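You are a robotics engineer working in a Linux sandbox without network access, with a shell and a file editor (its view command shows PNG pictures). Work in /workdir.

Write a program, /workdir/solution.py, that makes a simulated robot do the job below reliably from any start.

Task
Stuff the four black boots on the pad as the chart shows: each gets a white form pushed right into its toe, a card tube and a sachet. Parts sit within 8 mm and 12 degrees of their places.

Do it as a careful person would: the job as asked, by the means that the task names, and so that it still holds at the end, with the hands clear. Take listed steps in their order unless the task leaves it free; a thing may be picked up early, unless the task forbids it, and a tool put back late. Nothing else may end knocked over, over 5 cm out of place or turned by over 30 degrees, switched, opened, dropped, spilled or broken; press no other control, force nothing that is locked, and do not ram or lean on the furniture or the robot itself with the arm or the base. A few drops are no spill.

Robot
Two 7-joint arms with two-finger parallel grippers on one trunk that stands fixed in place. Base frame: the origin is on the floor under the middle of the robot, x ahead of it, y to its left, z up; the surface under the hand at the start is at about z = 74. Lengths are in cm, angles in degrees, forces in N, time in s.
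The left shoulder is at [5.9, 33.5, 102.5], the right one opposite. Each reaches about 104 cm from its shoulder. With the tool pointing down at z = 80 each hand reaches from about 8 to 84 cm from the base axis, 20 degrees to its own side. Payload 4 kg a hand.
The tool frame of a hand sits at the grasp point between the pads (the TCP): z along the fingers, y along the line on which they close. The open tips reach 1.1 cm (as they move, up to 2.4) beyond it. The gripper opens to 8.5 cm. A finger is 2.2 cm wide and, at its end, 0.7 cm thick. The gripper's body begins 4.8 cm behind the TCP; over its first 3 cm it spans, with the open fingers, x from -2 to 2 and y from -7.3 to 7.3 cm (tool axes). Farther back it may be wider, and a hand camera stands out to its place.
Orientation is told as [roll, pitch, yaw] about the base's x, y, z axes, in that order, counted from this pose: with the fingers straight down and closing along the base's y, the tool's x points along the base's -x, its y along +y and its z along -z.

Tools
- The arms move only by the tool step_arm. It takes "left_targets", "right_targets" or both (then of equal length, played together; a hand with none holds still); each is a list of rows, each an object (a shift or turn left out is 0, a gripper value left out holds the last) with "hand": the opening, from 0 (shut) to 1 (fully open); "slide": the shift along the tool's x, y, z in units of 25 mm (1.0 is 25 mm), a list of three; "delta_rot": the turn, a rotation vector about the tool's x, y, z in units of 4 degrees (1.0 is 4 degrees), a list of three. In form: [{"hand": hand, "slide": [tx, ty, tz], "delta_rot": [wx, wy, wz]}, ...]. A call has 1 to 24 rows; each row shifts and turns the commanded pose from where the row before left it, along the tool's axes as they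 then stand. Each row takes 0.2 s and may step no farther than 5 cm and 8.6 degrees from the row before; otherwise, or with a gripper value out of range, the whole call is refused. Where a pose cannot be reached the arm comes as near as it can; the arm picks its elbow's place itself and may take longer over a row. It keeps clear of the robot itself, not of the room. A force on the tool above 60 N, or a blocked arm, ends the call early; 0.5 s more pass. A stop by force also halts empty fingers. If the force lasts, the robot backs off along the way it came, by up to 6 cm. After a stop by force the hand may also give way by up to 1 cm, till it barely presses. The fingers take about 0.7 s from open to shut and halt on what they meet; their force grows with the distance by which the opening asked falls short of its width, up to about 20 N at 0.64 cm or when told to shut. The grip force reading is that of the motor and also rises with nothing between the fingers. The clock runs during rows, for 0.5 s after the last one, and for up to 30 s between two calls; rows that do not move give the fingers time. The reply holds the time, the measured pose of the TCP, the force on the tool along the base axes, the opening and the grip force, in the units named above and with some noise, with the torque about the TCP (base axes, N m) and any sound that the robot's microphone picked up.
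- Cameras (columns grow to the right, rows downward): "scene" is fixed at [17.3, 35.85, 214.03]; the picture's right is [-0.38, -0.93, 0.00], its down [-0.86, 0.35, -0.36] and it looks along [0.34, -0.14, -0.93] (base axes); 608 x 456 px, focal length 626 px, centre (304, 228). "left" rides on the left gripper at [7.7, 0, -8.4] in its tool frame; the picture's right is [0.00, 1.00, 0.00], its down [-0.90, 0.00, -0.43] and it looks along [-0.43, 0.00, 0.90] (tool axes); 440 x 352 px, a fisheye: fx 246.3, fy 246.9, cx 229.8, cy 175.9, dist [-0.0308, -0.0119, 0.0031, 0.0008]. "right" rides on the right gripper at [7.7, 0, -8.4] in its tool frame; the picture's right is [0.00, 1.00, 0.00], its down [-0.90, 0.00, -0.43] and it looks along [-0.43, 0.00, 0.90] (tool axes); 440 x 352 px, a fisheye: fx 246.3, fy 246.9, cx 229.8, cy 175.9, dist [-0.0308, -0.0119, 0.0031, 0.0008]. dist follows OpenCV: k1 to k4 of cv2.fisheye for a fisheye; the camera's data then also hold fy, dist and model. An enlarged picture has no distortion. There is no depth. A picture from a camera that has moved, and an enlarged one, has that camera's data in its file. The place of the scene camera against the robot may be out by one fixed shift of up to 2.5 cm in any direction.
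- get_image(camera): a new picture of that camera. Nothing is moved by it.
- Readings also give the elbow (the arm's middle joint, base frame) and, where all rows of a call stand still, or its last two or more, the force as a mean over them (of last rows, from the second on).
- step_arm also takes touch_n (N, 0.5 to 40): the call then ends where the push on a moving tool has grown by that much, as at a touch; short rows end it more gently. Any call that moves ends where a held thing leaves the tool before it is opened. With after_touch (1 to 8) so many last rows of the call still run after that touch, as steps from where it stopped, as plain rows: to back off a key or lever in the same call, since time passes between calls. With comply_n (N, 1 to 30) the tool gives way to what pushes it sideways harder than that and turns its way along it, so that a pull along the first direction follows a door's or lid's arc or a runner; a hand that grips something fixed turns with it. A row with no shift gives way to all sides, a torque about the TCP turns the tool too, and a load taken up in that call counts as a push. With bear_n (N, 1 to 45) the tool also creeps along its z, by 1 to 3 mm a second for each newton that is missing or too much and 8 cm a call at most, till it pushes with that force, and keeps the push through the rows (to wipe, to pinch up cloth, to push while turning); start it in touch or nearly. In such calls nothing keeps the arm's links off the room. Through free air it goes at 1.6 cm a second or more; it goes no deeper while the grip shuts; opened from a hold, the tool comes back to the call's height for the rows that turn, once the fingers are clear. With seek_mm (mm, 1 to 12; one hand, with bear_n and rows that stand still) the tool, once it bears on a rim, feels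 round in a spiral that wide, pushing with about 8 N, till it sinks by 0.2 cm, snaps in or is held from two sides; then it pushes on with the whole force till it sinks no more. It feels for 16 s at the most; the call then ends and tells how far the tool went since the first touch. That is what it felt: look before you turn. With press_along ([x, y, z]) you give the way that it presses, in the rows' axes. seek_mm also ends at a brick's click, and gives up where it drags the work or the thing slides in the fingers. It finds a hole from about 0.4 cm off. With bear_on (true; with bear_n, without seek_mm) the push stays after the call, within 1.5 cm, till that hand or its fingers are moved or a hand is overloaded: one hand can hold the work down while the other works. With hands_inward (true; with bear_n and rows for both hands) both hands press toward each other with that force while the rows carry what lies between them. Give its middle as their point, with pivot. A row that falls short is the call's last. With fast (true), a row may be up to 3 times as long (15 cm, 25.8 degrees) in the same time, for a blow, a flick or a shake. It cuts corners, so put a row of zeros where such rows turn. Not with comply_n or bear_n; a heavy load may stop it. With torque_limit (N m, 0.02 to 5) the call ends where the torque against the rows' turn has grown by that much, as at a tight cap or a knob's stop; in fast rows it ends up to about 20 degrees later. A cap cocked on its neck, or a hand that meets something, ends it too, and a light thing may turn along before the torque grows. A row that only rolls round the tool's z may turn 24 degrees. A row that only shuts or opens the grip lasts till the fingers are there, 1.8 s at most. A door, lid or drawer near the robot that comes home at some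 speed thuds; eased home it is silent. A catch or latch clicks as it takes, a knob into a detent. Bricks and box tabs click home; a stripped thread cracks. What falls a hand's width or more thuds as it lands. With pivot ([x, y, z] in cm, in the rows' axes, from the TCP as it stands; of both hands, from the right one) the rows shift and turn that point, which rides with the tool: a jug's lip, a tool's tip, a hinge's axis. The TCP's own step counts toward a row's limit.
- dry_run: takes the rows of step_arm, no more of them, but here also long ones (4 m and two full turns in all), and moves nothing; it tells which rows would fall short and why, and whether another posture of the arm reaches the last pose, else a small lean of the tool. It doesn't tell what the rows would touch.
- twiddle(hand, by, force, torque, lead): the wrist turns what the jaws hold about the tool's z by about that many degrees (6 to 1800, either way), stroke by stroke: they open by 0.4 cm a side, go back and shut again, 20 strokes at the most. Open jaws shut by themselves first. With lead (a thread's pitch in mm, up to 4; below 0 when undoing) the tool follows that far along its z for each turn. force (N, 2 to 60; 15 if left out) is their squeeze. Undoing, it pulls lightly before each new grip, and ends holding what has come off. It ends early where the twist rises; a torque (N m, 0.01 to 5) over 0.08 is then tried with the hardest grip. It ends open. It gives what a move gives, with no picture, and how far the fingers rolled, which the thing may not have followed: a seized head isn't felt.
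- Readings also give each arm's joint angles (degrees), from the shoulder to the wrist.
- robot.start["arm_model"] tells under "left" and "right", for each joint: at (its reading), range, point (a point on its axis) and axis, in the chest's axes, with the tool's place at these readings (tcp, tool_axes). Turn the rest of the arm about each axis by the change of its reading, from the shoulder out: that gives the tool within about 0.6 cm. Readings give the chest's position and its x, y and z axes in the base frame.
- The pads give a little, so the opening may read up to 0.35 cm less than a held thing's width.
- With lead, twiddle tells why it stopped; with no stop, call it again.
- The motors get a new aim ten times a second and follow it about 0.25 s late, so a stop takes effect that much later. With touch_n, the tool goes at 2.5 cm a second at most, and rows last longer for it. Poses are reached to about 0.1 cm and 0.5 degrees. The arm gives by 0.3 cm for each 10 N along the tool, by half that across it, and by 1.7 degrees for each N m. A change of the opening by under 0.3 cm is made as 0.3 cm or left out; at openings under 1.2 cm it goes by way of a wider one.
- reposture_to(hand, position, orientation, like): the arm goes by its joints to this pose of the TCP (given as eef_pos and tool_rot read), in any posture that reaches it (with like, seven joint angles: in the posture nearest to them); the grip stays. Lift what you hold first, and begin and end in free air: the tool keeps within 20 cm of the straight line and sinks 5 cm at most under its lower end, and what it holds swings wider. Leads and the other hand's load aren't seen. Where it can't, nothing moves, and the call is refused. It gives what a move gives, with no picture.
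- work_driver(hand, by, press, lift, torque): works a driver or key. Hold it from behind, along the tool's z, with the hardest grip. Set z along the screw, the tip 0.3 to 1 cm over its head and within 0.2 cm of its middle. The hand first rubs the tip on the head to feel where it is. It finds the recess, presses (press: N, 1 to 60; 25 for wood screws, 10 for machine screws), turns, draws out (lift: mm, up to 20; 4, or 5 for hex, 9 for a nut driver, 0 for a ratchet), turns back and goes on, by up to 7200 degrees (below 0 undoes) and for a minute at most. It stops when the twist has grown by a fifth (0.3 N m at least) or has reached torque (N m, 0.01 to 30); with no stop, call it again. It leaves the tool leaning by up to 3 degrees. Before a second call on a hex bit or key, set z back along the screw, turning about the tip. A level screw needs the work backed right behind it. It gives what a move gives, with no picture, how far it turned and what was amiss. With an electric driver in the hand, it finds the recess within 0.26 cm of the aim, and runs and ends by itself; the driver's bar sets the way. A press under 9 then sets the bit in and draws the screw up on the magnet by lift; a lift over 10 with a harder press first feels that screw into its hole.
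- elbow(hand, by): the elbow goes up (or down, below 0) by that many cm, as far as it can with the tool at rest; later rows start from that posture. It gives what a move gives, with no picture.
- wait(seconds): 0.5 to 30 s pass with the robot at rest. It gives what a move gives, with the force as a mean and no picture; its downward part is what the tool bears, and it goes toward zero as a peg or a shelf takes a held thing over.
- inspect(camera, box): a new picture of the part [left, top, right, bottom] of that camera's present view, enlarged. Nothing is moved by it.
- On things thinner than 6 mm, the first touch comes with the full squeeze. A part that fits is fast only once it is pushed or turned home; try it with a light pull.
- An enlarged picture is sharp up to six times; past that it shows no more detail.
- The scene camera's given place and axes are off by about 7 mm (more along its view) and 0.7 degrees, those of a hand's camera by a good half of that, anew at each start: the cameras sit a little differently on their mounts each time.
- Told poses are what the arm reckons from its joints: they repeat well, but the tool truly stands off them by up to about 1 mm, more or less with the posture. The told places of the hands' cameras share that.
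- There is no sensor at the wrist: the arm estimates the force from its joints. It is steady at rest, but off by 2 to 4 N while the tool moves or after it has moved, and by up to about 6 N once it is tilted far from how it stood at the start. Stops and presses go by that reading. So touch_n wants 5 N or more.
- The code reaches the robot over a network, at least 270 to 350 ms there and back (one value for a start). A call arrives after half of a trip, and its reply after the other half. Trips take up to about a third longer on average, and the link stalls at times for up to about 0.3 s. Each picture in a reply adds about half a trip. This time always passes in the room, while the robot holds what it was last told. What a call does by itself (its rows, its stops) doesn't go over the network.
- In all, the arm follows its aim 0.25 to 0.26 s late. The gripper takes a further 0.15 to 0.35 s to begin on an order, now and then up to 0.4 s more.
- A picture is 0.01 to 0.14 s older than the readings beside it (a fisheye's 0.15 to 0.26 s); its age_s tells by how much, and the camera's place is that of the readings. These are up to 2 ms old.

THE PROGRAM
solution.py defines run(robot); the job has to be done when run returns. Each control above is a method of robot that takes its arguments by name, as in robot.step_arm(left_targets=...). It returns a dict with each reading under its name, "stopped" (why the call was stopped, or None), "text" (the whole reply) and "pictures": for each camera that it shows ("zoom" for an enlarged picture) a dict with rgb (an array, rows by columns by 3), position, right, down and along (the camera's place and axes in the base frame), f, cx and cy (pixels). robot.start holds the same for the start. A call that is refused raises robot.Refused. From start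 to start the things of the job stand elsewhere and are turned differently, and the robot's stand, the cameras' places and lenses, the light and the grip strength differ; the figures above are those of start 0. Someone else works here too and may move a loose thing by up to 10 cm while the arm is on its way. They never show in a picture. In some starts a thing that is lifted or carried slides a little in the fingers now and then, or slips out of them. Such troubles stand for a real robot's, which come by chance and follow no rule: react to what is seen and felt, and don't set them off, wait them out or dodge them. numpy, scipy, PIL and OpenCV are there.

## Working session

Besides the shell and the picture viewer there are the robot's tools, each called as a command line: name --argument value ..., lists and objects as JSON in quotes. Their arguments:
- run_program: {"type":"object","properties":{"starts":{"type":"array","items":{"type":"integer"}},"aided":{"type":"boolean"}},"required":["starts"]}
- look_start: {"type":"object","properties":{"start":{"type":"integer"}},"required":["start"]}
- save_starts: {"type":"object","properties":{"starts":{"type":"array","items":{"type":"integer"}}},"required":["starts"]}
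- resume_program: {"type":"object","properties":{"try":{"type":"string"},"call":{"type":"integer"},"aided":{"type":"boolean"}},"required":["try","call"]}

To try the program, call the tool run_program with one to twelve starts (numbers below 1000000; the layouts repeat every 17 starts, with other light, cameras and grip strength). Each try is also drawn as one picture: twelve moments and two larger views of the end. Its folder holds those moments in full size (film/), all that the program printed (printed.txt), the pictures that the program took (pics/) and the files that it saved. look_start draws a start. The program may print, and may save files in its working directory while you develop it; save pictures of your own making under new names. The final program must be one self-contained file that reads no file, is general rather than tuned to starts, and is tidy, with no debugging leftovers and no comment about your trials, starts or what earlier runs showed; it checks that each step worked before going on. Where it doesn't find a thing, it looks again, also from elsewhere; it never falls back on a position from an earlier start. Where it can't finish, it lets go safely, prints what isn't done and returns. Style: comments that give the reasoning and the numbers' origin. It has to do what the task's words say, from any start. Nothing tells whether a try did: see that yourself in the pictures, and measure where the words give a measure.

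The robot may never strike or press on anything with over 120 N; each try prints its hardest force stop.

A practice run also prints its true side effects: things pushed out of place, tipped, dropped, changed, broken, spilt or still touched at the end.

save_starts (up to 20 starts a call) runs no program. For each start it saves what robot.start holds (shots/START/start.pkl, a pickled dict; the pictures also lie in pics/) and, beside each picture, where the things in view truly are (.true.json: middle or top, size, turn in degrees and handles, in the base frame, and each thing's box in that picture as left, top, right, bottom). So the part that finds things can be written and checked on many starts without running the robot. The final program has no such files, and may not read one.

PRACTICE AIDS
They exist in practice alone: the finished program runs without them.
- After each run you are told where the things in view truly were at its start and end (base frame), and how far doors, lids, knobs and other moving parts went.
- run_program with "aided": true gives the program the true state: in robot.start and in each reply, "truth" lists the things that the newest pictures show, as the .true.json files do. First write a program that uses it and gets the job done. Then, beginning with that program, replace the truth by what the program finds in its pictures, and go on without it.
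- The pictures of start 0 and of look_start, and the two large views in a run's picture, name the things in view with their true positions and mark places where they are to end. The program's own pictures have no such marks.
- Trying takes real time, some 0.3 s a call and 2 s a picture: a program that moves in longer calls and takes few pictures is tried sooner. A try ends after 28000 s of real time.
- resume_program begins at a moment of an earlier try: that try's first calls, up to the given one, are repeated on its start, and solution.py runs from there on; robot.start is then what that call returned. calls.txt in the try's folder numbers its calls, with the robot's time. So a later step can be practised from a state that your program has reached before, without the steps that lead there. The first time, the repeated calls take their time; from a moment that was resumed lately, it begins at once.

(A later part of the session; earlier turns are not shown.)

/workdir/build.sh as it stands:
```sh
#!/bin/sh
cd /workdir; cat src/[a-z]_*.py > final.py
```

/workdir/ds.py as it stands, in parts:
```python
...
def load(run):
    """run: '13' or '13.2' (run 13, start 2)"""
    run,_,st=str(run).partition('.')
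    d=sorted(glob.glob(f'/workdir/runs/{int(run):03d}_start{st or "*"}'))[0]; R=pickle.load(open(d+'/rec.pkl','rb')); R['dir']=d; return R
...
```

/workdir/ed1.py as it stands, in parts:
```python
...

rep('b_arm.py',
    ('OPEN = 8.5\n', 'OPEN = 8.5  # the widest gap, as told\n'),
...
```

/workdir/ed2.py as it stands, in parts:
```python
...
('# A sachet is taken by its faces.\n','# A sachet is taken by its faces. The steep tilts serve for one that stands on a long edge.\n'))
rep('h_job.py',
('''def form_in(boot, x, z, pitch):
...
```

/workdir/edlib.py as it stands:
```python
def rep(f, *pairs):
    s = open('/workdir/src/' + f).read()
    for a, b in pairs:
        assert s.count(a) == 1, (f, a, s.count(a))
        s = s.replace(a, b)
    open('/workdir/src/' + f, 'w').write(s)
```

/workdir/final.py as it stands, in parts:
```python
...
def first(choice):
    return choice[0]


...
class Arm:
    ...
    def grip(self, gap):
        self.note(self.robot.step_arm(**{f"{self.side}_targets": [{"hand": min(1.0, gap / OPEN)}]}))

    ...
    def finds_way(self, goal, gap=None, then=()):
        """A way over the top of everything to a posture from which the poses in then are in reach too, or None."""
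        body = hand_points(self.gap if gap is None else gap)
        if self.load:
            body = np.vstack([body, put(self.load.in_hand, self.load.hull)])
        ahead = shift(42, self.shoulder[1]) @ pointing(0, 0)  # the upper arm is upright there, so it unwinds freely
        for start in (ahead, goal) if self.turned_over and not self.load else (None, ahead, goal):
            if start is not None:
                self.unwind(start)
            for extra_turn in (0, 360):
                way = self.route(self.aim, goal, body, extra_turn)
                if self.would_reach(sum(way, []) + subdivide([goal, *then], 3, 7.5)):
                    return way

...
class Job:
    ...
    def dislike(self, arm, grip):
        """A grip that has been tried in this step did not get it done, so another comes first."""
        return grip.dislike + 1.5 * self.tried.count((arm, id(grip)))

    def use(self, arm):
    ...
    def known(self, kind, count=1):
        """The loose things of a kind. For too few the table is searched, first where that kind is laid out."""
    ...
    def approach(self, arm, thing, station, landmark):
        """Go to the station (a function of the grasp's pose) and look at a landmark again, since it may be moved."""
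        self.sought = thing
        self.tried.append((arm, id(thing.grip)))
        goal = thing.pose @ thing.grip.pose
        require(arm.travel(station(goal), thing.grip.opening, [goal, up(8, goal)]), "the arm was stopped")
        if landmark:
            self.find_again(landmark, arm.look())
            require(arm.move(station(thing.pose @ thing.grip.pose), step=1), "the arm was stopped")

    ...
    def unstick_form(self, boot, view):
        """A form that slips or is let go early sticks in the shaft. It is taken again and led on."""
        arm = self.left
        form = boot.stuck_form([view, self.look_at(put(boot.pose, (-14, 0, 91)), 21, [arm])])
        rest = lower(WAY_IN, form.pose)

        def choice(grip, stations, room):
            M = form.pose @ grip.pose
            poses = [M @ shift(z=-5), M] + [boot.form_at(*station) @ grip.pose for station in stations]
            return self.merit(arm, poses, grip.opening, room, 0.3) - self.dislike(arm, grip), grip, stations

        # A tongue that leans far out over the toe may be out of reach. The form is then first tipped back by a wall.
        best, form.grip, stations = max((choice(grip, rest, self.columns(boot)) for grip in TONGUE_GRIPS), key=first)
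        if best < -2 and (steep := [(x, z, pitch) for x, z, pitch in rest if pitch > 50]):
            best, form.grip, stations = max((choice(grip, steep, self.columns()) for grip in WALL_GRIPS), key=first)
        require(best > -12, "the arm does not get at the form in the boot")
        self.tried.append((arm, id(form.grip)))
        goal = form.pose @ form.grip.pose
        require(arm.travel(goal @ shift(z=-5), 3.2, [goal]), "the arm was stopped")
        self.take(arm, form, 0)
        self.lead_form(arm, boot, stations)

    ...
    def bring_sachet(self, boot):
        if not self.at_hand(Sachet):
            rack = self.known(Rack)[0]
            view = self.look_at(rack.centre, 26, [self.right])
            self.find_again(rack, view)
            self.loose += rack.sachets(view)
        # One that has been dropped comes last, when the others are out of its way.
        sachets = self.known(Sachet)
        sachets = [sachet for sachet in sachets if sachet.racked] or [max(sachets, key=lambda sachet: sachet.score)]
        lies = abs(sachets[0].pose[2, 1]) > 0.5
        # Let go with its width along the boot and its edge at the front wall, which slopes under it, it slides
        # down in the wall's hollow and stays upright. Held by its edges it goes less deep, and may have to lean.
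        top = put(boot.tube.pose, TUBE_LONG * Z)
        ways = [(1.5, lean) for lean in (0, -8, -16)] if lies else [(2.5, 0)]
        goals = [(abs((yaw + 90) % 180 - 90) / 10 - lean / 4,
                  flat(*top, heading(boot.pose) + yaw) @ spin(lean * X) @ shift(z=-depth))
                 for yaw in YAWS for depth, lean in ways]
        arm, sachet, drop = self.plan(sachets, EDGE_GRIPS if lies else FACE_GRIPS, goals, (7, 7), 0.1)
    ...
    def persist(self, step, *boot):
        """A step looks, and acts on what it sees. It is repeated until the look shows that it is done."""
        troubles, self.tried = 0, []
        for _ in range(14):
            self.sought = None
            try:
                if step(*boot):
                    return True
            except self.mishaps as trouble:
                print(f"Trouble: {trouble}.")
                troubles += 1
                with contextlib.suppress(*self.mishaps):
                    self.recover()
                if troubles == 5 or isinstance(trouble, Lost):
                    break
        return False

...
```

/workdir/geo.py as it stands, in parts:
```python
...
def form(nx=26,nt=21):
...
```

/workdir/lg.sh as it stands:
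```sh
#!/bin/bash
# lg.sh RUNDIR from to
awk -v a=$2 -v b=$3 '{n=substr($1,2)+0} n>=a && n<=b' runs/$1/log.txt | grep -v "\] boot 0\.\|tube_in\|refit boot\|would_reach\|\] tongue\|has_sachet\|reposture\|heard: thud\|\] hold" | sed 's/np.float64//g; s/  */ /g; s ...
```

```bash
cd /workdir && awk '{n=substr($1,2)+0} n>=205 && n<=262' runs/052_start2/log.txt | sed 's/np.float64//g; s/  */ /g' | cut -c1-260; python - <<'E'
import pickle
R=pickle.load(open('runs/052_start2/rec.pkl','rb'))
for e in R['log']:
    if 205<=e['n']<=256 and e['name']!='dry_run': print(e['n'],e['name'],e['tag'],e['read']['right_eef_pos'],e['read']['right_tool_rot'],e['read']['right_joint angles'])
E
```

```text
[207] DROPPED sachet 4 0 1
[207] PRINT Trouble: the sachet slipped out.
[225] rummage [ 41.5 -16.16 84.04] sachet[ 37.9 -16.2 75.2]0.80[-0.01 0.91 0.4 ]
[228] boot 0.84 [43.91 -1.51 91. ] -4.2 err [ 0.04 -0.01] yaw -4.0 tilt 0
[228] tube_in [0.18 0.04 0.05] err [0.05 0.01] yaw -69.0 tilt 1
[229] has_sachet False
[233] refit rack 0.68 [ 44.77 -19.72 76. ] 91.1 
[233] refit rack 0.68 [ 44.77 -19.72 76. ] 91.1 
[237] took sachet right gap 0.77 tilt 0
[238] bring_sachet.would_reach dry: right hand would fall short: row 19, 20 (row 19: joint 1 at its end (1 is at the shoulder); short by 1.2 cm and 7.0 degrees; another posture of the arm reaches 
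[239] bring_sachet.would_reach dry: right hand would fall short: row 17, 18, 19, 20, 21, 22, 23, 24 (row 17: joint 1, 7 at its end (1 is at the shoulder); short by 0.6 cm and 10.0 degrees; another
[241] reposture_to REFUSED it found no way there; nothing moved
[242] bring_sachet.would_reach dry: right hand would fall short: row 14, 15 (row 14: joint 1 at its end (1 is at the shoulder); short by 1.7 cm and 7.0 degrees; another posture of the arm reaches 
[243] bring_sachet.would_reach dry: right hand would fall short: row 16, 17, 18, 19, 20, 21, 22, 23, 24 (row 16: joint 1, 6, 7 at its end (1 is at the shoulder); short by 1.2 cm and 15.0 degrees; 
[245] reposture_to REFUSED it found no way there; nothing moved
[246] bring_sachet.would_reach dry: right hand would fall short: row 14, 15 (row 14: joint 1 at its end (1 is at the shoulder); short by 1.7 cm and 7.0 degrees; another posture of the arm reaches 
[247] bring_sachet.would_reach dry: right hand would fall short: row 16, 17, 18, 19, 20, 21, 22, 23, 24 (row 16: joint 1, 6, 7 at its end (1 is at the shoulder); short by 1.2 cm and 15.0 degrees; 
[247] PRINT Trouble: the right arm finds no way to [ 43. -1. 102.].
205 step_arm sachet_step.bring_sachet [41.19, -16.16, 90.14] [0.0, 0.1, -89.1] [-18.0, 38.8, -67.2, 108.2, 41.0, 61.6, 24.9]
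206 step_arm bring_sachet.grip [41.21, -16.17, 90.13] [0.0, 0.1, -89.1] [-18.0, 38.9, -67.2, 108.2, 41.0, 61.7, 24.9]
207 step_arm bring_sachet.grip [41.21, -16.17, 90.13] [0.0, 0.1, -89.1] [-18.0, 38.8, -67.2, 108.2, 41.0, 61.7, 24.9]
208 step_arm recover.grip [41.15, -16.17, 90.12] [0.0, 0.1, -89.1] [-18.0, 38.8, -67.2, 108.3, 41.0, 61.6, 24.8]
209 step_arm recover [41.13, -16.16, 96.24] [0.1, 0.1, -89.1] [-21.8, 34.7, -73.2, 102.4, 35.4, 70.2, 29.4]
211 step_arm recover.rummage [38.5, -17.58, 98.12] [0.0, 25.6, -154.6] [-77.6, 8.2, -106.8, 128.3, 18.0, 29.5, -16.0]
212 get_image recover.rummage [38.5, -17.58, 98.12] [0.0, 25.6, -154.6] [-77.6, 8.2, -106.8, 128.3, 18.0, 29.5, -16.0]
214 step_arm recover.rummage [42.97, -7.88, 97.66] [-0.1, -10.3, -100.1] [5.3, 41.3, -61.7, 82.6, 38.4, 87.7, 11.0]
215 step_arm recover.rummage [42.98, -7.91, 94.39] [0.0, -10.2, -100.2] [5.2, 43.5, -61.1, 86.1, 40.5, 83.7, 8.6]
216 get_image recover.rummage [42.98, -7.91, 94.39] [0.0, -10.2, -100.2] [5.2, 43.5, -61.1, 86.1, 40.5, 83.7, 8.6]
218 step_arm recover.rummage [29.25, -10.45, 98.03] [-0.3, 60.2, 155.0] [78.9, 26.5, -17.0, 123.9, 55.6, 82.7, -157.0]
219 step_arm recover.rummage [29.23, -10.51, 90.86] [-0.1, 59.9, 155.1] [80.5, 37.3, -15.1, 126.9, 59.7, 75.9, -168.9]
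220 get_image recover.rummage [29.23, -10.51, 90.86] [-0.1, 59.9, 155.1] [80.5, 37.3, -15.1, 126.9, 59.7, 75.9, -168.9]
222 step_arm recover.rummage [43.8, -29.59, 98.09] [-0.2, 59.9, -80.3] [113.1, -90.9, 70.2, 98.2, 33.8, 82.6, 61.9]
223 elbow recover.rummage [43.83, -29.55, 98.07] [-0.3, 59.8, -80.3] [110.6, -63.7, 103.7, 98.3, 2.1, 71.8, 98.1]
224 step_arm recover.rummage [43.82, -29.52, 90.84] [-0.3, 60.2, -80.2] [112.1, -70.4, 109.3, 100.4, 7.2, 66.4, 101.9]
225 get_image recover.rummage [43.82, -29.52, 90.84] [-0.3, 60.2, -80.2] [112.1, -70.4, 109.3, 100.4, 7.2, 66.4, 101.9]
227 step_arm tube_step.inspect [40.96, -3.63, 99.1] [-0.1, 25.4, -140.0] [176.5, -10.1, 134.4, 116.0, 13.4, 32.1, -9.8]
228 get_image tube_step.inspect [40.96, -3.63, 99.1] [-0.1, 25.4, -140.0] [176.5, -10.1, 134.4, 116.0, 13.4, 32.1, -9.8]
229 inspect sachet_step.zoom [40.96, -3.63, 99.1] [-0.1, 25.4, -140.0] [176.5, -10.1, 134.4, 116.0, 13.4, 32.1, -9.8]
231 step_arm bring_sachet.approach [47.06, -16.0, 98.81] [0.1, 0.1, -89.0] [160.0, -32.8, 116.3, 92.5, 30.4, 73.8, 42.2]
232 step_arm bring_sachet.approach [47.03, -16.07, 86.18] [0.1, 0.1, -89.0] [165.3, -41.6, 125.7, 104.0, 40.5, 56.0, 34.0]
233 get_image bring_sachet.approach [47.03, -16.07, 86.18] [0.1, 0.1, -89.0] [165.3, -41.6, 125.7, 104.0, 40.5, 56.0, 34.0]
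234 step_arm bring_sachet.approach [47.15, -16.03, 86.09] [0.1, 0.1, -89.1] [165.4, -41.8, 125.7, 103.9, 40.6, 56.0, 34.0]
235 step_arm bring_sachet.take [47.2, -16.0, 80.12] [0.0, 0.1, -88.6] [168.9, -47.1, 131.6, 106.6, 46.7, 48.6, 29.9]
236 step_arm take.grip [47.21, -16.03, 80.13] [0.0, 0.1, -88.6] [168.8, -47.0, 131.6, 106.7, 46.8, 48.5, 29.9]
237 step_arm bring_sachet.take [47.16, -16.13, 86.16] [0.0, 0.1, -88.6] [164.8, -42.2, 124.7, 103.8, 41.2, 56.7, 34.0]
240 step_arm bring_sachet.unwind [47.17, -16.04, 117.02] [0.0, 0.1, -88.6] [164.4, -27.9, 113.1, 62.4, 26.3, 104.2, 49.7]
244 step_arm bring_sachet.unwind [47.17, -16.03, 116.99] [0.0, 0.1, -88.6] [164.4, -27.9, 113.1, 62.4, 26.3, 104.2, 49.7]
248 step_arm recover [47.15, -16.05, 104.98] [0.0, 0.1, -88.6] [159.5, -30.0, 114.0, 84.1, 27.3, 83.4, 45.8]
249 step_arm recover [47.18, -16.05, 92.98] [-0.1, 0.1, -88.6] [162.1, -36.8, 120.0, 98.3, 34.5, 65.7, 39.3]
250 step_arm recover [47.2, -16.04, 81.09] [0.0, 0.1, -88.6] [168.2, -46.3, 130.5, 106.3, 45.8, 49.8, 30.6]
251 step_arm recover [47.21, -16.11, 80.13] [0.0, 0.1, -88.6] [168.6, -47.2, 131.3, 106.7, 47.0, 48.7, 29.8]
252 step_arm let_go.grip [47.2, -16.11, 80.13] [0.0, 0.1, -88.6] [168.6, -47.2, 131.3, 106.6, 47.0, 48.7, 29.8]
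253 step_arm recover [47.15, -16.09, 86.11] [0.0, 0.1, -88.6] [165.4, -41.7, 125.8, 103.8, 40.5, 56.1, 34.7]
255 step_arm recover.rummage [44.12, -17.36, 98.04] [0.0, 25.4, -157.8] [141.9, -4.2, 120.3, 124.1, 6.2, 28.5, -3.3]
256 get_image recover.rummage [44.12, -17.36, 98.04] [0.0, 25.4, -157.8] [141.9, -4.2, 120.3, 124.1, 6.2, 28.5, -3.3]
```

```bash
cd /workdir && cat > t64.py <<'E'
import glob,pickle,re,numpy as np,collections
C=collections.Counter()
for d in sorted(glob.glob('runs/0[45]*/rec.pkl')):
    if int(d[5:8])<41: continue
    R=pickle.load(open(d,'rb')); L=R['log']
    if not L: continue
    txt=open(d.replace('rec.pkl','log.txt')).read()
    byn={e['n']:e for e in L}
    for m in re.finditer(r'\[(\d+)\] reposture_to REFUSED',txt):
        n=int(m[1]); e=byn.get(n-1) or byn.get(n-2)
        if e: print(d[5:-8],n,'REF',e['tag'],e['read']['left_joint angles'] if abs(e['read']['left_eef_pos'][2]-117)<1 and abs(e['read']['left_eef_pos'][1])<60 else '',e['read']['right_joint angles'])
    for m in re.finditer(r'\[(\d+)\] reposture (\[.*?\]) (\[.*?\])',txt):
        a,b=eval(m[2]),eval(m[3])
        if abs(a[0])>120 or a[1]<-10: print(d[5:-8],m[1],'OK ',a,b)
    for m in re.finditer(r'\[(\d+)\] PRINT Trouble: the \w+ arm finds no way',txt): print(d[5:-8],m[0])
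E
python t64.py | cut -c1-200 | tail -70
```

```text
042_start51 335 OK  [112.7, -18.7, 146.5, 65.1, 11.0, 88.9, -3.1] [-38.0, 17.0, 7.6, 64.3, -3.1, 88.9, 4.9]
042_start53 30 OK  [-124.5, -39.2, -107.6, 44.5, -30.7, 117.3, -103.2] [-12.4, 7.2, -14.3, 76.4, 1.6, 96.7, -1.8]
042_start58 29 OK  [-125.0, -39.1, -108.4, 44.0, -30.5, 117.5, -103.7] [-2.2, 6.8, -2.3, 76.4, 0.3, 97.0, -0.2]
042_start64 30 OK  [-125.1, -39.1, -108.8, 44.0, -30.3, 117.4, -103.8] [-12.2, 7.2, -14.2, 76.2, 1.6, 96.8, -1.9]
051_start12 209 OK  [140.2, -12.7, 69.2, 92.4, 18.6, 67.2, -16.1] [-9.4, 6.8, -10.7, 76.7, 1.2, 96.5, -0.8]
052_start10 271 REF rummage.unwind  [-11.1, 7.3, -13.1, 76.1, 1.6, 97.1, -1.4]
052_start10 337 REF rummage.unwind  [-11.5, 7.2, -13.3, 76.2, 1.5, 96.9, -1.3]
052_start10 496 REF rummage.unwind  [-10.1, 7.0, -11.8, 76.4, 1.5, 96.8, -1.6]
052_start10 170 OK  [-107.9, -45.3, -123.6, 25.2, -31.1, 100.7, -29.4] [-13.0, 7.0, -15.3, 76.5, 2.1, 96.6, -2.1]
052_start10 376 OK  [107.9, -20.1, 137.6, 65.2, 14.7, 89.5, -6.1] [-37.7, 16.9, 8.2, 64.5, -3.5, 88.7, 5.1]
052_start10 427 OK  [-160.5, -41.6, -103.7, 122.2, -45.4, 117.4, -175.9] [-12.1, 7.2, -14.2, 76.4, 1.7, 96.8, -1.7]
052_start13 212 REF bring_sachet.unwind  [175.4, -45.8, 92.2, 46.2, 54.0, 117.4, 45.3]
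052_start13 216 REF bring_sachet.unwind  [175.7, -45.4, 92.3, 45.1, 54.1, 118.2, 45.9]
052_start13 231 OK  [135.7, -24.1, 83.1, 86.1, 35.8, 73.8, -28.5] [-9.2, 6.9, -10.4, 76.4, 1.1, 96.7, -1.1]
052_start13 315 OK  [132.8, -49.9, 125.9, 50.5, -21.3, 107.8, 96.2] [-10.2, 6.8, -11.7, 76.8, 1.3, 96.3, -1.1]
052_start13 385 OK  [113.7, -18.5, 147.9, 65.0, 10.6, 89.1, -2.9] [-37.4, 16.8, 8.4, 64.8, -3.2, 88.3, 4.9]
052_start13 [218] PRINT Trouble: the right arm finds no way
052_start2 241 REF bring_sachet.unwind  [164.4, -27.9, 113.1, 62.4, 26.3, 104.2, 49.7]
052_start2 245 REF bring_sachet.unwind  [164.4, -27.9, 113.1, 62.4, 26.3, 104.2, 49.7]
052_start2 276 OK  [114.4, -18.4, 149.3, 65.1, 9.8, 89.0, -2.3] [-37.1, 16.9, 8.9, 64.6, -3.5, 88.7, 5.3]
052_start2 479 OK  [94.0, -37.8, 87.3, 65.7, 46.1, 102.0, -29.3] [-36.8, 16.8, 9.4, 64.5, -3.7, 88.7, 5.4]
052_start2 [247] PRINT Trouble: the right arm finds no way
```

```bash
cd /workdir && cat > t65.py <<'E'
import glob,pickle,re,numpy as np,collections
for d in sorted(glob.glob('runs/0[45]*/rec.pkl')):
    if int(d[5:8]) not in (42,43,44,52): continue
    R=pickle.load(open(d,'rb')); L=R['log']
    out=[]
    for e in L:
        if e['name']=='dry_run':
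            for s in ('left','right'):
                j=e['read'][s+'_joint angles']
                if abs(j[0])>95: out.append(f"{e['n']}{s[0]}:{e['tag'].split('.')[0][:9]}:{j[0]:.0f},{j[1]:.0f}")
    print(d[5:-8],len(out),' '.join(out[:14]))
E
python t65.py | cut -c1-420
```

```text
042_start51 7 81l:bring_for:-114,92 112l:bring_for:-106,104 324r:rummage:101,38 329r:rummage:120,-72 332r:park:176,-36 408r:recover:125,31 531r:recover:95,62
042_start52 8 79l:bring_for:-122,71 127l:inspect:-148,-23 143l:rummage:-98,62 150l:rummage:-102,64 217l:rummage:-112,49 242l:push_form:101,28 251l:inspect:101,28 275l:approach:95,18
042_start53 13 16r:survey:-115,-27 17r:survey:-115,-27 21r:survey:-156,-36 27r:park:-125,-52 28r:park:-125,-52 67l:take_stoc:-97,12 70l:take_stoc:-118,18 84l:bring_for:-124,101 95l:push_form:-109,6 104l:inspect:-104,7 115l:bring_for:-119,103 177l:bring_for:-96,88 220l:inspect:-99,10
042_start54 15 79l:rummage:-114,42 94l:bring_for:-119,71 102l:inspect:-102,37 105l:push_form:-156,10 111l:inspect:-143,-16 114l:inspect:-134,12 117l:approach:-122,7 136l:push_form:-108,9 145l:inspect:-96,12 187l:bring_for:-130,100 398l:shift_tub:-111,18 413l:inspect:-117,15 417l:inspect:-117,15 421l:inspect:-102,10
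042_start56 5 82l:bring_for:-121,93 86l:rummage:-121,76 97l:rummage:-127,74 113l:bring_for:-127,73 206l:bring_for:-117,100
042_start58 6 16r:survey:-115,-25 20r:survey:-157,-36 26r:park:-125,-52 27r:park:-125,-52 83l:bring_for:-111,88 114l:bring_for:-104,104
042_start60 9 79l:bring_for:-114,70 87l:inspect:-96,40 96l:inspect:-141,-44 99l:inspect:-98,-14 110l:bring_for:-116,68 121l:push_form:-116,4 127l:inspect:-142,-22 130l:inspect:-103,4 133l:approach:-104,-7
042_start62 3 67l:take_stoc:-121,17 81l:bring_for:-118,104 112l:bring_for:-123,102
042_start64 7 16r:survey:-115,-26 17r:survey:-115,-26 21r:survey:-156,-36 27r:park:-125,-52 28r:park:-125,-52 83l:bring_for:-111,103 114l:bring_for:-108,103
042_start66 19 79l:bring_for:-124,71 87l:inspect:-100,41 90l:push_form:-146,7 96l:inspect:-153,-21 99l:inspect:-146,7 102l:approach:-138,7 110l:bring_for:-123,102 121l:push_form:-116,10 127l:inspect:-136,-20 158l:inspect:-122,-25 364l:inspect:-98,15 368l:approach:-109,17 376l:bring_sac:-106,-53 383l:inspect:-155,-17
042_start67 2 78l:bring_for:-112,99 109l:bring_for:-104,104
043_start52 0 
044_start51 0 
052_start10 8 163l:bring_tub:-103,-61 167l:park:-118,-59 168l:park:-118,-59 233r:inspect:98,36 424r:park:-167,-57 425r:park:-167,-57 471l:recover:-152,-19 533l:inspect:-120,51
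052_start13 16 192r:rummage:96,39 197r:inspect:123,-70 201r:approach:176,-31 209r:bring_sac:167,-56 210r:bring_sac:167,-56 213r:bring_sac:175,-46 214r:bring_sac:175,-46 217r:bring_sac:176,-45 218r:bring_sac:176,-45 225r:rummage:164,-63 228r:rummage:145,-30 229r:rummage:145,-30 312r:inspect:131,-67 313r:inspect:131,-67
052_start2 16 94l:inspect:-103,8 105l:bring_tub:-118,-61 226r:inspect:112,-70 230r:approach:176,-10 238r:bring_sac:165,-42 239r:bring_sac:165,-42 242r:bring_sac:164,-28 243r:bring_sac:164,-28 246r:bring_sac:164,-28 247r:bring_sac:164,-28 254r:rummage:165,-42 257r:rummage:142,-4 260r:rummage:171,-38 264r:rummage:149,-39
```

```bash
cd /workdir && python - <<'E'
from edlib import rep
rep('b_arm.py',
("""        for start in (ahead, goal) if self.turned_over and not self.load else (None, ahead, goal):
""","""        # A shoulder that has swung over the top goes on toward joint 1's end, where reposture_to finds no way out.
        wound_up = self.turned_over or abs(self.joints[0]) > 100 and self.joints[1] < -50
        for start in (ahead, goal) if wound_up and not self.load else (None, ahead, goal):
"""))
E
./build.sh; awk 'length>120' final.py; python -c "import final"
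```

```text
(no output)
```

run_program --starts '[2,13,5]' --aided true

```text
start 2: the program ran to its end; ended at 1290 s after 563 calls; force stops 0; side effects: none; picture: runs/053_start2/film.png
truly, at the start (base frame, cm): marked boot pad middle [52.2, 16.2, 74.2], turned -94.0 degrees; left black boot middle [53.5, 34.3, 84.2], turned -4.0 degrees; right black boot middle [52.6, 23.2, 84.2], turned -4.0 degrees; left black boot middle [51.5, 9.2, 84.2], turned -4.0 degrees; right black boot middle [50.7, -2.0, 84.2], turned -4.0 degrees; white shoe form middle [40.5, 48.5, 78.9], turned -7.0 degrees; card tube middle [56.0, -20.3, 82.0], turned -129.0 degrees; silica gel sachet middle [42.3, -16.2, 77.1], turned -89.0 degrees; white shoe form middle [42.0, 58.7, 78.9], turned -5.0 degrees; card tube middle [53.7, -36.7, 82.0], turned -65.0 degrees; silica gel sachet middle [42.4, -23.3, 77.1], turned -89.0 degrees; white shoe form middle [62.5, 48.4, 78.9], turned -6.0 degrees; card tube middle [66.3, -17.5, 82.0], turned -128.0 degrees; silica gel sachet middle [47.3, -16.1, 77.1], turned -89.0 degrees; white shoe form middle [65.4, 62.1, 78.9], turned 16.0 degrees; card tube middle [62.8, -29.7, 82.0], turned 161.0 degrees
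truly, at the end (base frame, cm): marked boot pad middle [52.2, 16.2, 74.2], turned -95.0 degrees; left black boot middle [53.5, 34.4, 84.2], turned -5.0 degrees; right black boot middle [52.6, 23.2, 84.2], turned -5.0 degrees; left black boot middle [51.5, 9.2, 84.2], turned -5.0 degrees; right black boot middle [50.6, -1.9, 84.2], turned -5.0 degrees; white shoe form middle [40.5, 48.5, 78.9], turned -7.0 degrees; card tube middle [45.8, 35.1, 86.5], turned -140.0 degrees; silica gel sachet middle [46.1, 35.1, 78.1], turned -42.0 degrees; white shoe form middle [42.0, 58.7, 78.9], turned -5.0 degrees; card tube middle [42.8, -1.2, 85.7], turned -73.0 degrees; white shoe form middle [62.5, 48.4, 78.9], turned -6.0 degrees; card tube middle [44.6, 23.9, 85.7], turned -147.0 degrees; silica gel sachet middle [48.3, -18.8, 77.1], turned -98.0 degrees; white shoe form middle [65.4, 62.1, 78.9], turned 16.0 degrees; card tube middle [43.6, 9.8, 85.7], turned 158.0 degrees; left sole middle [52.5, -60.9, 76.7], turned 0.0 degrees
[179] Trouble: the sachet slipped out.
[220] Trouble: the right arm finds no way to [ 43.  -1. 102.].
[286] Trouble: the sachet slipped out.
[362] Trouble: the sachet slipped out.
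[398] Trouble: the hand met something.
[427] Trouble: the hand met something.
[456] Trouble: the hand met something.
[485] Trouble: the hand met something.
cpu 277 calls 563 t 1288.3

start 13: the program ran to its end; ended at 953 s after 437 calls; force stops 0; side effects: none; picture: runs/053_start13/film.png
truly, at the start (base frame, cm): marked boot pad middle [62.7, 20.4, 74.2], turned -96.0 degrees; left black boot middle [64.3, 38.5, 84.2], turned -6.0 degrees; right black boot middle [63.3, 27.4, 84.2], turned -6.0 degrees; left black boot middle [61.9, 13.4, 84.2], turned -6.0 degrees; right black boot middle [60.9, 2.3, 84.2], turned -6.0 degrees; white shoe form middle [50.9, 52.6, 78.9], turned 2.0 degrees; card tube middle [64.7, -13.0, 82.0], turned 173.0 degrees; silica gel sachet middle [48.4, -13.1, 77.1], turned -85.0 degrees; white shoe form middle [50.4, 61.8, 78.9], turned -2.0 degrees; card tube middle [61.6, -32.4, 82.0], turned -7.0 degrees; silica gel sachet middle [49.0, -20.3, 77.1], turned -85.0 degrees; white shoe form middle [71.7, 53.3, 78.9], turned -8.0 degrees; card tube middle [83.6, -12.7, 82.0], turned -150.0 degrees; silica gel sachet middle [53.4, -12.7, 77.1], turned -85.0 degrees; white shoe form middle [68.9, 68.4, 78.9], turned 33.0 degrees; card tube middle [78.8, -26.7, 82.0], turned 1.0 degrees
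truly, at the end (base frame, cm): marked boot pad middle [62.7, 20.4, 74.2], turned -96.0 degrees; left black boot middle [64.3, 38.5, 84.2], turned -6.0 degrees; right black boot middle [63.3, 27.4, 84.2], turned -6.0 degrees; left black boot middle [61.9, 13.4, 84.2], turned -6.0 degrees; right black boot middle [60.8, 2.3, 84.2], turned -6.0 degrees; white shoe form middle [50.9, 52.6, 78.9], turned 2.0 degrees; card tube middle [56.3, 39.5, 85.7], turned 152.0 degrees; white shoe form middle [50.4, 61.8, 78.9], turned -2.0 degrees; card tube middle [55.3, 28.1, 85.7], turned -13.0 degrees; silica gel sachet middle [56.7, 39.5, 80.3], turned 174.0 degrees; white shoe form middle [71.7, 53.3, 78.9], turned -8.0 degrees; card tube middle [52.8, 3.0, 85.7], turned 174.0 degrees; white shoe form middle [68.9, 68.4, 78.9], turned 33.0 degrees; card tube middle [54.2, 14.2, 85.7], turned 26.0 degrees
[179] Trouble: the sachet slipped out.
[243] Trouble: the sachet slipped out.
[312] Trouble: the sachet slipped out.
[381] Trouble: the arm was stopped.
cpu 176 calls 437 t 950.7

start 5: the program ran to its end; ended at 808 s after 383 calls; force stops 0; side effects: none; picture: runs/053_start5/film.png
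truly, at the start (base frame, cm): marked boot pad middle [57.2, 11.8, 74.2], turned -92.0 degrees; left black boot middle [57.8, 30.0, 84.2], turned -2.0 degrees; right black boot middle [57.4, 18.8, 84.2], turned -2.0 degrees; left black boot middle [56.9, 4.8, 84.2], turned -2.0 degrees; right black boot middle [56.5, -6.3, 84.2], turned -2.0 degrees; white shoe form middle [46.9, 43.0, 78.9], turned 3.0 degrees; card tube middle [80.6, -16.3, 82.0], turned -4.0 degrees; silica gel sachet middle [50.1, -19.1, 77.1], turned -90.0 degrees; white shoe form middle [46.2, 57.1, 78.9], turned 3.0 degrees; card tube middle [61.9, -38.5, 82.0], turned 13.0 degrees; silica gel sachet middle [50.2, -26.3, 77.1], turned -90.0 degrees; white shoe form middle [66.2, 44.3, 78.9], turned 0.0 degrees; card tube middle [82.4, -28.1, 82.0], turned -163.0 degrees; silica gel sachet middle [55.1, -19.0, 77.1], turned -90.0 degrees; white shoe form middle [67.5, 55.0, 78.9], turned -3.0 degrees; card tube middle [64.0, -23.1, 82.0], turned -104.0 degrees
truly, at the end (base frame, cm): marked boot pad middle [57.2, 11.8, 74.2], turned -92.0 degrees; left black boot middle [57.8, 30.0, 84.2], turned -2.0 degrees; right black boot middle [57.4, 18.8, 84.2], turned -2.0 degrees; left black boot middle [56.9, 4.8, 84.2], turned -2.0 degrees; right black boot middle [56.5, -6.3, 84.2], turned -2.0 degrees; white shoe form middle [46.9, 43.0, 78.9], turned 3.0 degrees; card tube middle [49.4, 19.1, 85.7], turned 13.0 degrees; white shoe form middle [46.2, 57.1, 78.9], turned 3.0 degrees; card tube middle [49.0, 5.2, 85.7], turned 11.0 degrees; silica gel sachet middle [49.9, 30.7, 80.3], turned -5.0 degrees; white shoe form middle [66.2, 44.3, 78.9], turned 0.0 degrees; card tube middle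 [48.4, -6.0, 85.7], turned 165.0 degrees; white shoe form middle [67.5, 55.0, 78.9], turned -3.0 degrees; card tube middle [49.5, 30.5, 85.7], turned -106.0 degrees; left sole middle [57.4, -65.9, 76.7], turned 0.0 degrees; right sole middle [57.4, -54.1, 76.7], turned 0.0 degrees
[177] Trouble: the sachet slipped out.
[235] Trouble: the sachet slipped out.
[295] Trouble: the sachet slipped out.
cpu 122 calls 383 t 805.5
```

```bash
cd /workdir && ./lg.sh 053_start2 175 600 210 | grep -v would_reach; python - <<'E'
import pickle
R=pickle.load(open('runs/053_start2/rec.pkl','rb'))
for e in R['log']:
    if 181<=e['n']<=222 and e['name'] in('get_image','reposture_to','elbow'): print(e['n'],e['name'],e['tag'],e['read']['right_eef_pos'],e['read']['right_joint angles'])
E
```

```text
[176] took sachet right gap 0.77 tilt 0
[179] DROPPED sachet 4 0 1
[179] PRINT Trouble: the sachet slipped out.
[197] recover.rummage said: ['right hand out of reach, approached as far as the arm can: row 1']
[198] rummage [41.56 -16.16 84. ] sachet[41.2 -16.2 78.8]0.61[0. 0. 1.]
[206] refit rack 0.57 [44.8 -19.71 76. ] 91.0 
[206] refit rack 0.57 [44.81 -19.71 76. ] 91.0 
[210] took sachet right gap 0.77 tilt 0
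[220] PRINT Trouble: the right arm finds no way to [43. -1. 102.].
[224] recover stopped: stopped in row 2 (right hand): the force on the tool changed by as much as was asked; the 
[241] rummage [47.2 -16.09 77.05] sachet[41.2 -16.1 78.8]0.67[-0.03 -0. 1. ] sachet[47.2 -16.1 76.9]0.63[0. 0. 1.]
[256] refit rack 0.60 [44.81 -19.64 76. ] 91.3 
[256] refit rack 0.60 [44.8 -19.64 76. ] 91.3 
[260] took sachet left gap 0.77 tilt 0
[271] sachet_lean None
[271] RESULT sachet_step True t 565.2
[279] refit rack 0.65 [44.8 -19.65 76. ] 91.1 
[279] refit rack 0.65 [44.8 -19.65 76. ] 91.1 
[283] took sachet left gap 0.77 tilt 0
[286] DROPPED sachet 8 5 0.4
[286] PRINT Trouble: the sachet slipped out.
[308] rummage [47.29 -23.55 86.83] sachet[47.4 -22.5 77.6]0.81[-0.77 -0.05 0.63] sachet[41.3 -16.3 78.8]0.69[0. 0. 1.] sachet[47.1 -16. 76.9]0.65[0. 0. 1.]
[318] took sachet right gap 0.77 tilt 36
[329] sachet_lean [-0.08 -0.95 0. ]
[334] took tube right gap 5.4 tilt 9
[340] SHIFTED 1
[344] sachet_lean None
[344] RESULT sachet_step True t 715.2
[359] took sachet left gap 0.77 tilt 0
[362] DROPPED sachet 3 10 4
[362] PRINT Trouble: the sachet slipped out.
[383] recover.rummage said: ['right hand out of reach, approached as far as the arm can: row 1']
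[384] rummage [40.83 -13.54 85.21] sachet[47.2 -16. 76.9]0.68[0. 0. 1.] sachet[43.5 -9.5 74.5]0.76[0.1 0.98 0.16]
[396] refit sachet 0.65 [43.5 -9.53 74.54] 157.1 err [-0. -0.03] yaw -24.0 tilt 83
[396] refit sachet 0.65 [43.5 -9.53 74.54] 157.2 err [0. -0.03] yaw -24.0 tilt 83
[398] bring_sachet.take stopped: stopped in row 8 (right hand): the force on the tool changed by as much as was asked; the 
[398] PRINT Trouble: the hand met something.
[415] rummage [43.5 -9.53 74.54] sachet[43.5 -9.5 74.6]0.76[-0.1 0.99 -0.12] sachet[47.4 -16.4 78. ]0.57[-0.01 0.16 0.99]
[425] refit sachet 0.71 [43.49 -9.53 74.59] 156.5 err [-0.01 -0.03] yaw -24.0 tilt 83
[425] refit sachet 0.71 [43.49 -9.53 74.59] 156.5 err [-0.01 -0.03] yaw -24.0 tilt 83
[427] bring_sachet.take stopped: stopped in row 10 (right hand): the force on the tool changed by as much as was asked; the
[427] PRINT Trouble: the hand met something.
[444] rummage [43.49 -9.53 74.59] sachet[43.5 -9.5 74.5]0.79[0.08 0.99 0.13] sachet[47.6 -16.6 77.5]0.56[-0.93 0.32 0.19]
[454] refit sachet 0.73 [43.55 -9.52 74.54] 157.2 err [0.05 -0.02] yaw -24.0 tilt 83
[454] refit sachet 0.73 [43.55 -9.52 74.54] 157.2 err [0.05 -0.02] yaw -24.0 tilt 83
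[456] bring_sachet.take stopped: stopped in row 11 (right hand): the force on the tool changed by as much as was asked; the
[456] PRINT Trouble: the hand met something.
[473] rummage [43.55 -9.52 74.54] sachet[43.5 -9.5 74.5]0.79[0.1 0.99 0.14] sachet[48. -17.9 76.8]0.75[-0.02 0.25 0.97]
[483] refit sachet 0.71 [43.49 -9.47 74.52] 156.9 err [-0.01 0.03] yaw -24.0 tilt 83
[483] refit sachet 0.71 [43.49 -9.47 74.52] 156.9 err [-0.01 0.03] yaw -24.0 tilt 83
[485] bring_sachet.take stopped: stopped in row 11 (right hand): the force on the tool changed by as much as was asked; the
[485] PRINT Trouble: the hand met something.
[502] rummage [43.49 -9.47 74.52] sachet[43.5 -9.5 74.5]0.79[0.11 0.98 0.14] sachet[48.5 -18.5 75.5]0.58[-0.94 0.32 -0.15]
[502] RESULT sachet_step False t 1138.8
[516] bring_sachet.approach said: ['left hand out of reach, approached as far as the arm can: row 1']
[517] refit sachet 0.68 [43.5 -9.38 74.52] 157.4 err [0. 0.12] yaw -24.0 tilt 83
[517] refit sachet 0.67 [43.5 -9.38 74.52] 157.4 err [0. 0.12] yaw -24.0 tilt 83
[521] took sachet left gap 3.84 tilt 38
[532] sachet_lean [-0.55 -1.45 0.01]
[537] took tube left gap 5.35 tilt 8
[543] SHIFTED 1
[547] sachet_lean [-0.88 -1.02 0.02]
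[552] took tube left gap 5.35 tilt 8
[558] SHIFTED 1
[562] sachet_lean None
[562] RESULT sachet_step True t 1288.3
[563] JUDGE boot 0.1 -1 | form - | tube [0.3 0. 0.6] t0 | sachet [0.6 0.1 -2.3] t89
[563] JUDGE boot 0.0 -1 | form - | tube [-0. 0. -0.2] t1 | sachet -
[563] JUDGE boot 0.0 -1 | form - | tube [0.1 -0.1 -0.2] t2 | sachet -
[563] JUDGE boot 0.1 -1 | form - | tube [0.2 0. -0.2] t1 | sachet -
184 get_image recover.rummage [38.6, -17.57, 98.06] [-20.6, -3.7, -42.4, 128.7, -7.8, 28.7, 9.2]
188 get_image recover.rummage [42.98, -7.86, 94.44] [9.6, 38.8, -50.2, 86.3, 33.7, 79.3, 14.8]
192 get_image recover.rummage [29.27, -10.44, 90.76] [88.1, 36.8, -4.9, 126.8, 57.5, 71.1, -165.8]
195 elbow recover.rummage [43.95, -29.52, 98.11] [110.3, -66.6, 100.4, 97.9, 5.2, 72.2, 94.4]
197 elbow recover.rummage [43.95, -29.5, 90.95] [136.1, -47.4, 160.0, 99.4, -31.9, 77.8, 143.9]
198 get_image recover.rummage [43.95, -29.5, 90.95] [136.1, -47.4, 160.0, 99.4, -31.9, 77.8, 143.9]
201 get_image tube_step.inspect [40.98, -3.53, 98.97] [176.4, -10.5, 133.6, 115.9, 15.2, 32.1, -11.8]
206 get_image bring_sachet.approach [47.12, -16.04, 86.1] [163.3, -44.2, 120.9, 103.9, 44.5, 58.6, 30.6]
```

```bash
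cd /workdir && python - <<'E'
from edlib import rep
rep('b_arm.py',("self.joints[1] < -50","self.joints[1] < -30"))
rep('h_job.py',
('''        """A grip that has been tried in this step did not get it done, so another comes first."""
        return grip.dislike + 1.5 * self.tried.count((arm, id(grip)))
''','''        """An arm and a grip that have been tried in this step did not get it done, so others come first."""
        return grip.dislike + sum(0.5 + 1.5 * (used is grip) for by, used in self.tried if by is arm)
'''),
("self.tried.append((arm, id(thing.grip)))","self.tried.append((arm, thing.grip))"),
("self.tried.append((arm, id(form.grip)))","self.tried.append((arm, form.grip))"),
('''        # One that has been dropped comes last, when the others are out of its way.
        sachets = self.known(Sachet)
        sachets = [sachet for sachet in sachets if sachet.racked] or [max(sachets, key=lambda sachet: sachet.score)]
''','''        # Those that have been dropped come last, when the others are out of their way, and each gets two tries in turn.
        sachets = sorted(self.known(Sachet), key=lambda sachet: -sachet.score)
        sachets = [sachet for sachet in sachets if sachet.racked] or [sachets[len(self.tried) // 2 % len(sachets)]]
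'''),
("for _ in range(14):","for _ in range(16):"),
("if troubles == 5 or","if troubles == 7 or"))
E
./build.sh; awk 'length>120' final.py; python -c "import final"; grep -n "tried" final.py
```

```text
568:    # Shadows and seams give false edges, so the whole range is tried roughly before the best places are settled.
1121:        self.tried = []  # the arms and grips that the present step has tried
1142:        """An arm and a grip that have been tried in this step did not get it done, so others come first."""
1143:        return grip.dislike + sum(0.5 + 1.5 * (used is grip) for by, used in self.tried if by is arm)
1310:        self.tried.append((arm, thing.grip))
1467:        self.tried.append((arm, form.grip))
1612:        sachets = [sachet for sachet in sachets if sachet.racked] or [sachets[len(self.tried) // 2 % len(sachets)]]
1640:        troubles, self.tried = 0, []
```

run_program --starts '[2,8,15]' --aided true

```text
start 2: the program ran to its end; ended at 1463 s after 642 calls; force stops 0; side effects: none; picture: runs/054_start2/film.png
truly, at the start (base frame, cm): marked boot pad middle [52.2, 16.2, 74.2], turned -94.0 degrees; left black boot middle [53.5, 34.3, 84.2], turned -4.0 degrees; right black boot middle [52.6, 23.2, 84.2], turned -4.0 degrees; left black boot middle [51.5, 9.2, 84.2], turned -4.0 degrees; right black boot middle [50.7, -2.0, 84.2], turned -4.0 degrees; white shoe form middle [40.5, 48.5, 78.9], turned -7.0 degrees; card tube middle [56.0, -20.3, 82.0], turned -129.0 degrees; silica gel sachet middle [42.3, -16.2, 77.1], turned -89.0 degrees; white shoe form middle [42.0, 58.7, 78.9], turned -5.0 degrees; card tube middle [53.7, -36.7, 82.0], turned -65.0 degrees; silica gel sachet middle [42.4, -23.3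, 77.1], turned -89.0 degrees; white shoe form middle [62.5, 48.4, 78.9], turned -6.0 degrees; card tube middle [66.3, -17.5, 82.0], turned -128.0 degrees; silica gel sachet middle [47.3, -16.1, 77.1], turned -89.0 degrees; white shoe form middle [65.4, 62.1, 78.9], turned 16.0 degrees; card tube middle [62.8, -29.7, 82.0], turned 161.0 degrees
truly, at the end (base frame, cm): marked boot pad middle [52.2, 16.2, 74.2], turned -95.0 degrees; left black boot middle [53.5, 34.3, 84.2], turned -5.0 degrees; right black boot middle [52.6, 23.2, 84.2], turned -5.0 degrees; left black boot middle [51.5, 9.2, 84.2], turned -5.0 degrees; right black boot middle [50.6, -1.9, 84.2], turned -5.0 degrees; white shoe form middle [40.5, 48.5, 78.9], turned -7.0 degrees; card tube middle [45.5, 35.0, 85.7], turned -148.0 degrees; white shoe form middle [42.0, 58.7, 78.9], turned -5.0 degrees; card tube middle [43.1, -1.9, 85.7], turned -70.0 degrees; silica gel sachet middle [45.8, 35.0, 80.3], turned 172.0 degrees; white shoe form middle [62.5, 48.4, 78.9], turned -6.0 degrees; card tube middle [44.7, 23.6, 85.7], turned -148.0 degrees; white shoe form middle [65.4, 62.1, 78.9], turned 16.0 degrees; card tube middle [43.6, 10.0, 85.7], turned 164.0 degrees; left sole middle [52.5, -60.9, 76.7], turned 0.0 degrees; sole rest middle [52.2, -55.0, 75.1], turned -90.0 degrees
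[131] Trouble: the tube slipped out.
[211] Trouble: the sachet slipped out.
[270] Trouble: the sachet slipped out.
[328] Trouble: the sachet slipped out.
[365] Trouble: the sachet is not between the fingers.
[399] Trouble: the sachet is not between the fingers.
[436] Trouble: the hand met something.
[537] Trouble: the arm was stopped.
[582] Trouble: the left arm finds no way to [ 30. -14.  82.].
cpu 301 calls 642 t 1460.8

start 8: the program ran to its end; ended at 1442 s after 615 calls; force stops 0; side effects: none; picture: runs/054_start8/film.png
truly, at the start (base frame, cm): marked boot pad middle [57.2, 21.5, 74.2], turned -90.0 degrees; left black boot middle [57.1, 39.7, 84.2], turned 0.0 degrees; right black boot middle [57.1, 28.5, 84.2], turned 0.0 degrees; left black boot middle [57.1, 14.5, 84.2], turned 0.0 degrees; right black boot middle [57.1, 3.3, 84.2], turned 0.0 degrees; white shoe form middle [45.7, 51.8, 78.9], turned -1.0 degrees; card tube middle [60.9, -11.5, 82.0], turned -163.0 degrees; silica gel sachet middle [42.1, -15.9, 77.1], turned -85.0 degrees; white shoe form middle [45.5, 63.5, 78.9], turned -16.0 degrees; card tube middle [60.2, -24.5, 82.0], turned -81.0 degrees; silica gel sachet middle [42.7, -23.1, 77.1], turned -85.0 degrees; white shoe form middle [67.6, 53.9, 78.9], turned 2.0 degrees; card tube middle [85.5, -3.2, 82.0], turned -133.0 degrees; silica gel sachet middle [47.1, -15.5, 77.1], turned -85.0 degrees; white shoe form middle [64.0, 64.3, 78.9], turned -4.0 degrees; card tube middle [78.4, -19.4, 82.0], turned -69.0 degrees
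truly, at the end (base frame, cm): marked boot pad middle [57.2, 21.5, 74.2], turned -90.0 degrees; left black boot middle [57.1, 39.7, 84.2], turned 0.0 degrees; right black boot middle [57.1, 28.5, 84.2], turned 0.0 degrees; left black boot middle [57.1, 14.5, 84.2], turned 0.0 degrees; right black boot middle [56.7, 3.8, 84.2], turned -6.0 degrees; white shoe form middle [45.7, 51.8, 78.9], turned -1.0 degrees; card tube middle [49.2, 39.7, 85.7], turned -119.0 degrees; silica gel sachet middle [42.5, -7.7, 76.0], turned -2.0 degrees; white shoe form middle [45.5, 63.5, 78.9], turned -16.0 degrees; card tube middle [49.1, 28.6, 85.7], turned -96.0 degrees; silica gel sachet middle [49.5, 40.0, 80.3], turned -6.0 degrees; white shoe form middle [67.6, 53.9, 78.9], turned 2.0 degrees; card tube middle [48.6, 4.5, 85.7], turned 161.0 degrees; white shoe form middle [64.0, 64.3, 78.9], turned -4.0 degrees; card tube middle [49.1, 14.4, 85.7], turned -39.0 degrees; stuffing chart middle [86.0, 24.9, 87.3], turned -89.0 degrees
[178] Trouble: the sachet slipped out.
[241] Trouble: the sachet slipped out.
[307] Trouble: the sachet is not between the fingers.
[346] Trouble: the hand met something.
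[390] Trouble: the left arm finds no way to [ 35. -24.  82.].
[431] Trouble: the sachet slipped out.
[474] Trouble: the sachet is not between the fingers.
[515] Trouble: the hand met something.
[562] Trouble: the arm was stopped.
cpu 366 calls 615 t 1440.3

start 15: the program ran to its end; ended at 1214 s after 545 calls; force stops 0; side effects: stuff gel on the floor; picture: runs/054_start15/film.png
truly, at the start (base frame, cm): marked boot pad middle [51.0, 22.4, 74.2], turned -89.0 degrees; left black boot middle [50.7, 40.5, 84.2], turned 1.0 degrees; right black boot middle [50.9, 29.4, 84.2], turned 1.0 degrees; left black boot middle [51.0, 15.3, 84.2], turned 1.0 degrees; right black boot middle [51.2, 4.2, 84.2], turned 1.0 degrees; white shoe form middle [43.1, 52.8, 78.9], turned 1.0 degrees; card tube middle [58.7, -12.1, 82.0], turned -122.0 degrees; silica gel sachet middle [34.2, -7.9, 77.1], turned -92.0 degrees; white shoe form middle [40.4, 62.8, 78.9], turned 1.0 degrees; card tube middle [47.8, -24.2, 82.0], turned 28.0 degrees; silica gel sachet middle [34.0, -15.1, 77.1], turned -92.0 degrees; white shoe form middle [68.0, 53.3, 78.9], turned 2.0 degrees; card tube middle [71.8, -4.6, 82.0], turned -73.0 degrees; silica gel sachet middle [39.2, -8.0, 77.1], turned -92.0 degrees; white shoe form middle [61.2, 65.5, 78.9], turned -26.0 degrees; card tube middle [65.9, -28.6, 82.0], turned 87.0 degrees
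truly, at the end (base frame, cm): marked boot pad middle [51.0, 22.4, 74.2], turned -89.0 degrees; left black boot middle [50.7, 40.5, 84.2], turned 1.0 degrees; right black boot middle [50.9, 29.4, 84.2], turned 1.0 degrees; left black boot middle [51.0, 15.3, 84.2], turned 1.0 degrees; right black boot middle [51.2, 4.2, 84.2], turned 1.0 degrees; white shoe form middle [43.1, 52.8, 78.9], turned 1.0 degrees; card tube middle [42.8, 40.5, 85.7], turned -106.0 degrees; white shoe form middle [40.4, 62.8, 78.9], turned 1.0 degrees; card tube middle [43.0, 29.2, 85.7], turned 58.0 degrees; white shoe form middle [68.0, 53.3, 78.9], turned 2.0 degrees; card tube middle [43.2, 4.0, 85.7], turned 31.0 degrees; white shoe form middle [61.2, 65.5, 78.9], turned -26.0 degrees; card tube middle [43.2, 15.3, 85.7], turned 88.0 degrees; stuffing chart middle [79.5, 22.6, 87.3], turned -89.0 degrees; left sole middle [52.4, -55.9, 76.7], turned 0.0 degrees; size plug middle [47.7, 81.8, 76.3], turned -90.0 degrees
[102] Trouble: the tube slipped out.
[220] Trouble: the sachet slipped out.
[283] Trouble: the sachet slipped out.
[351] Trouble: the sachet slipped out.
[543] Trouble: no sachet was found.
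cpu 252 calls 545 t 1213.2
```

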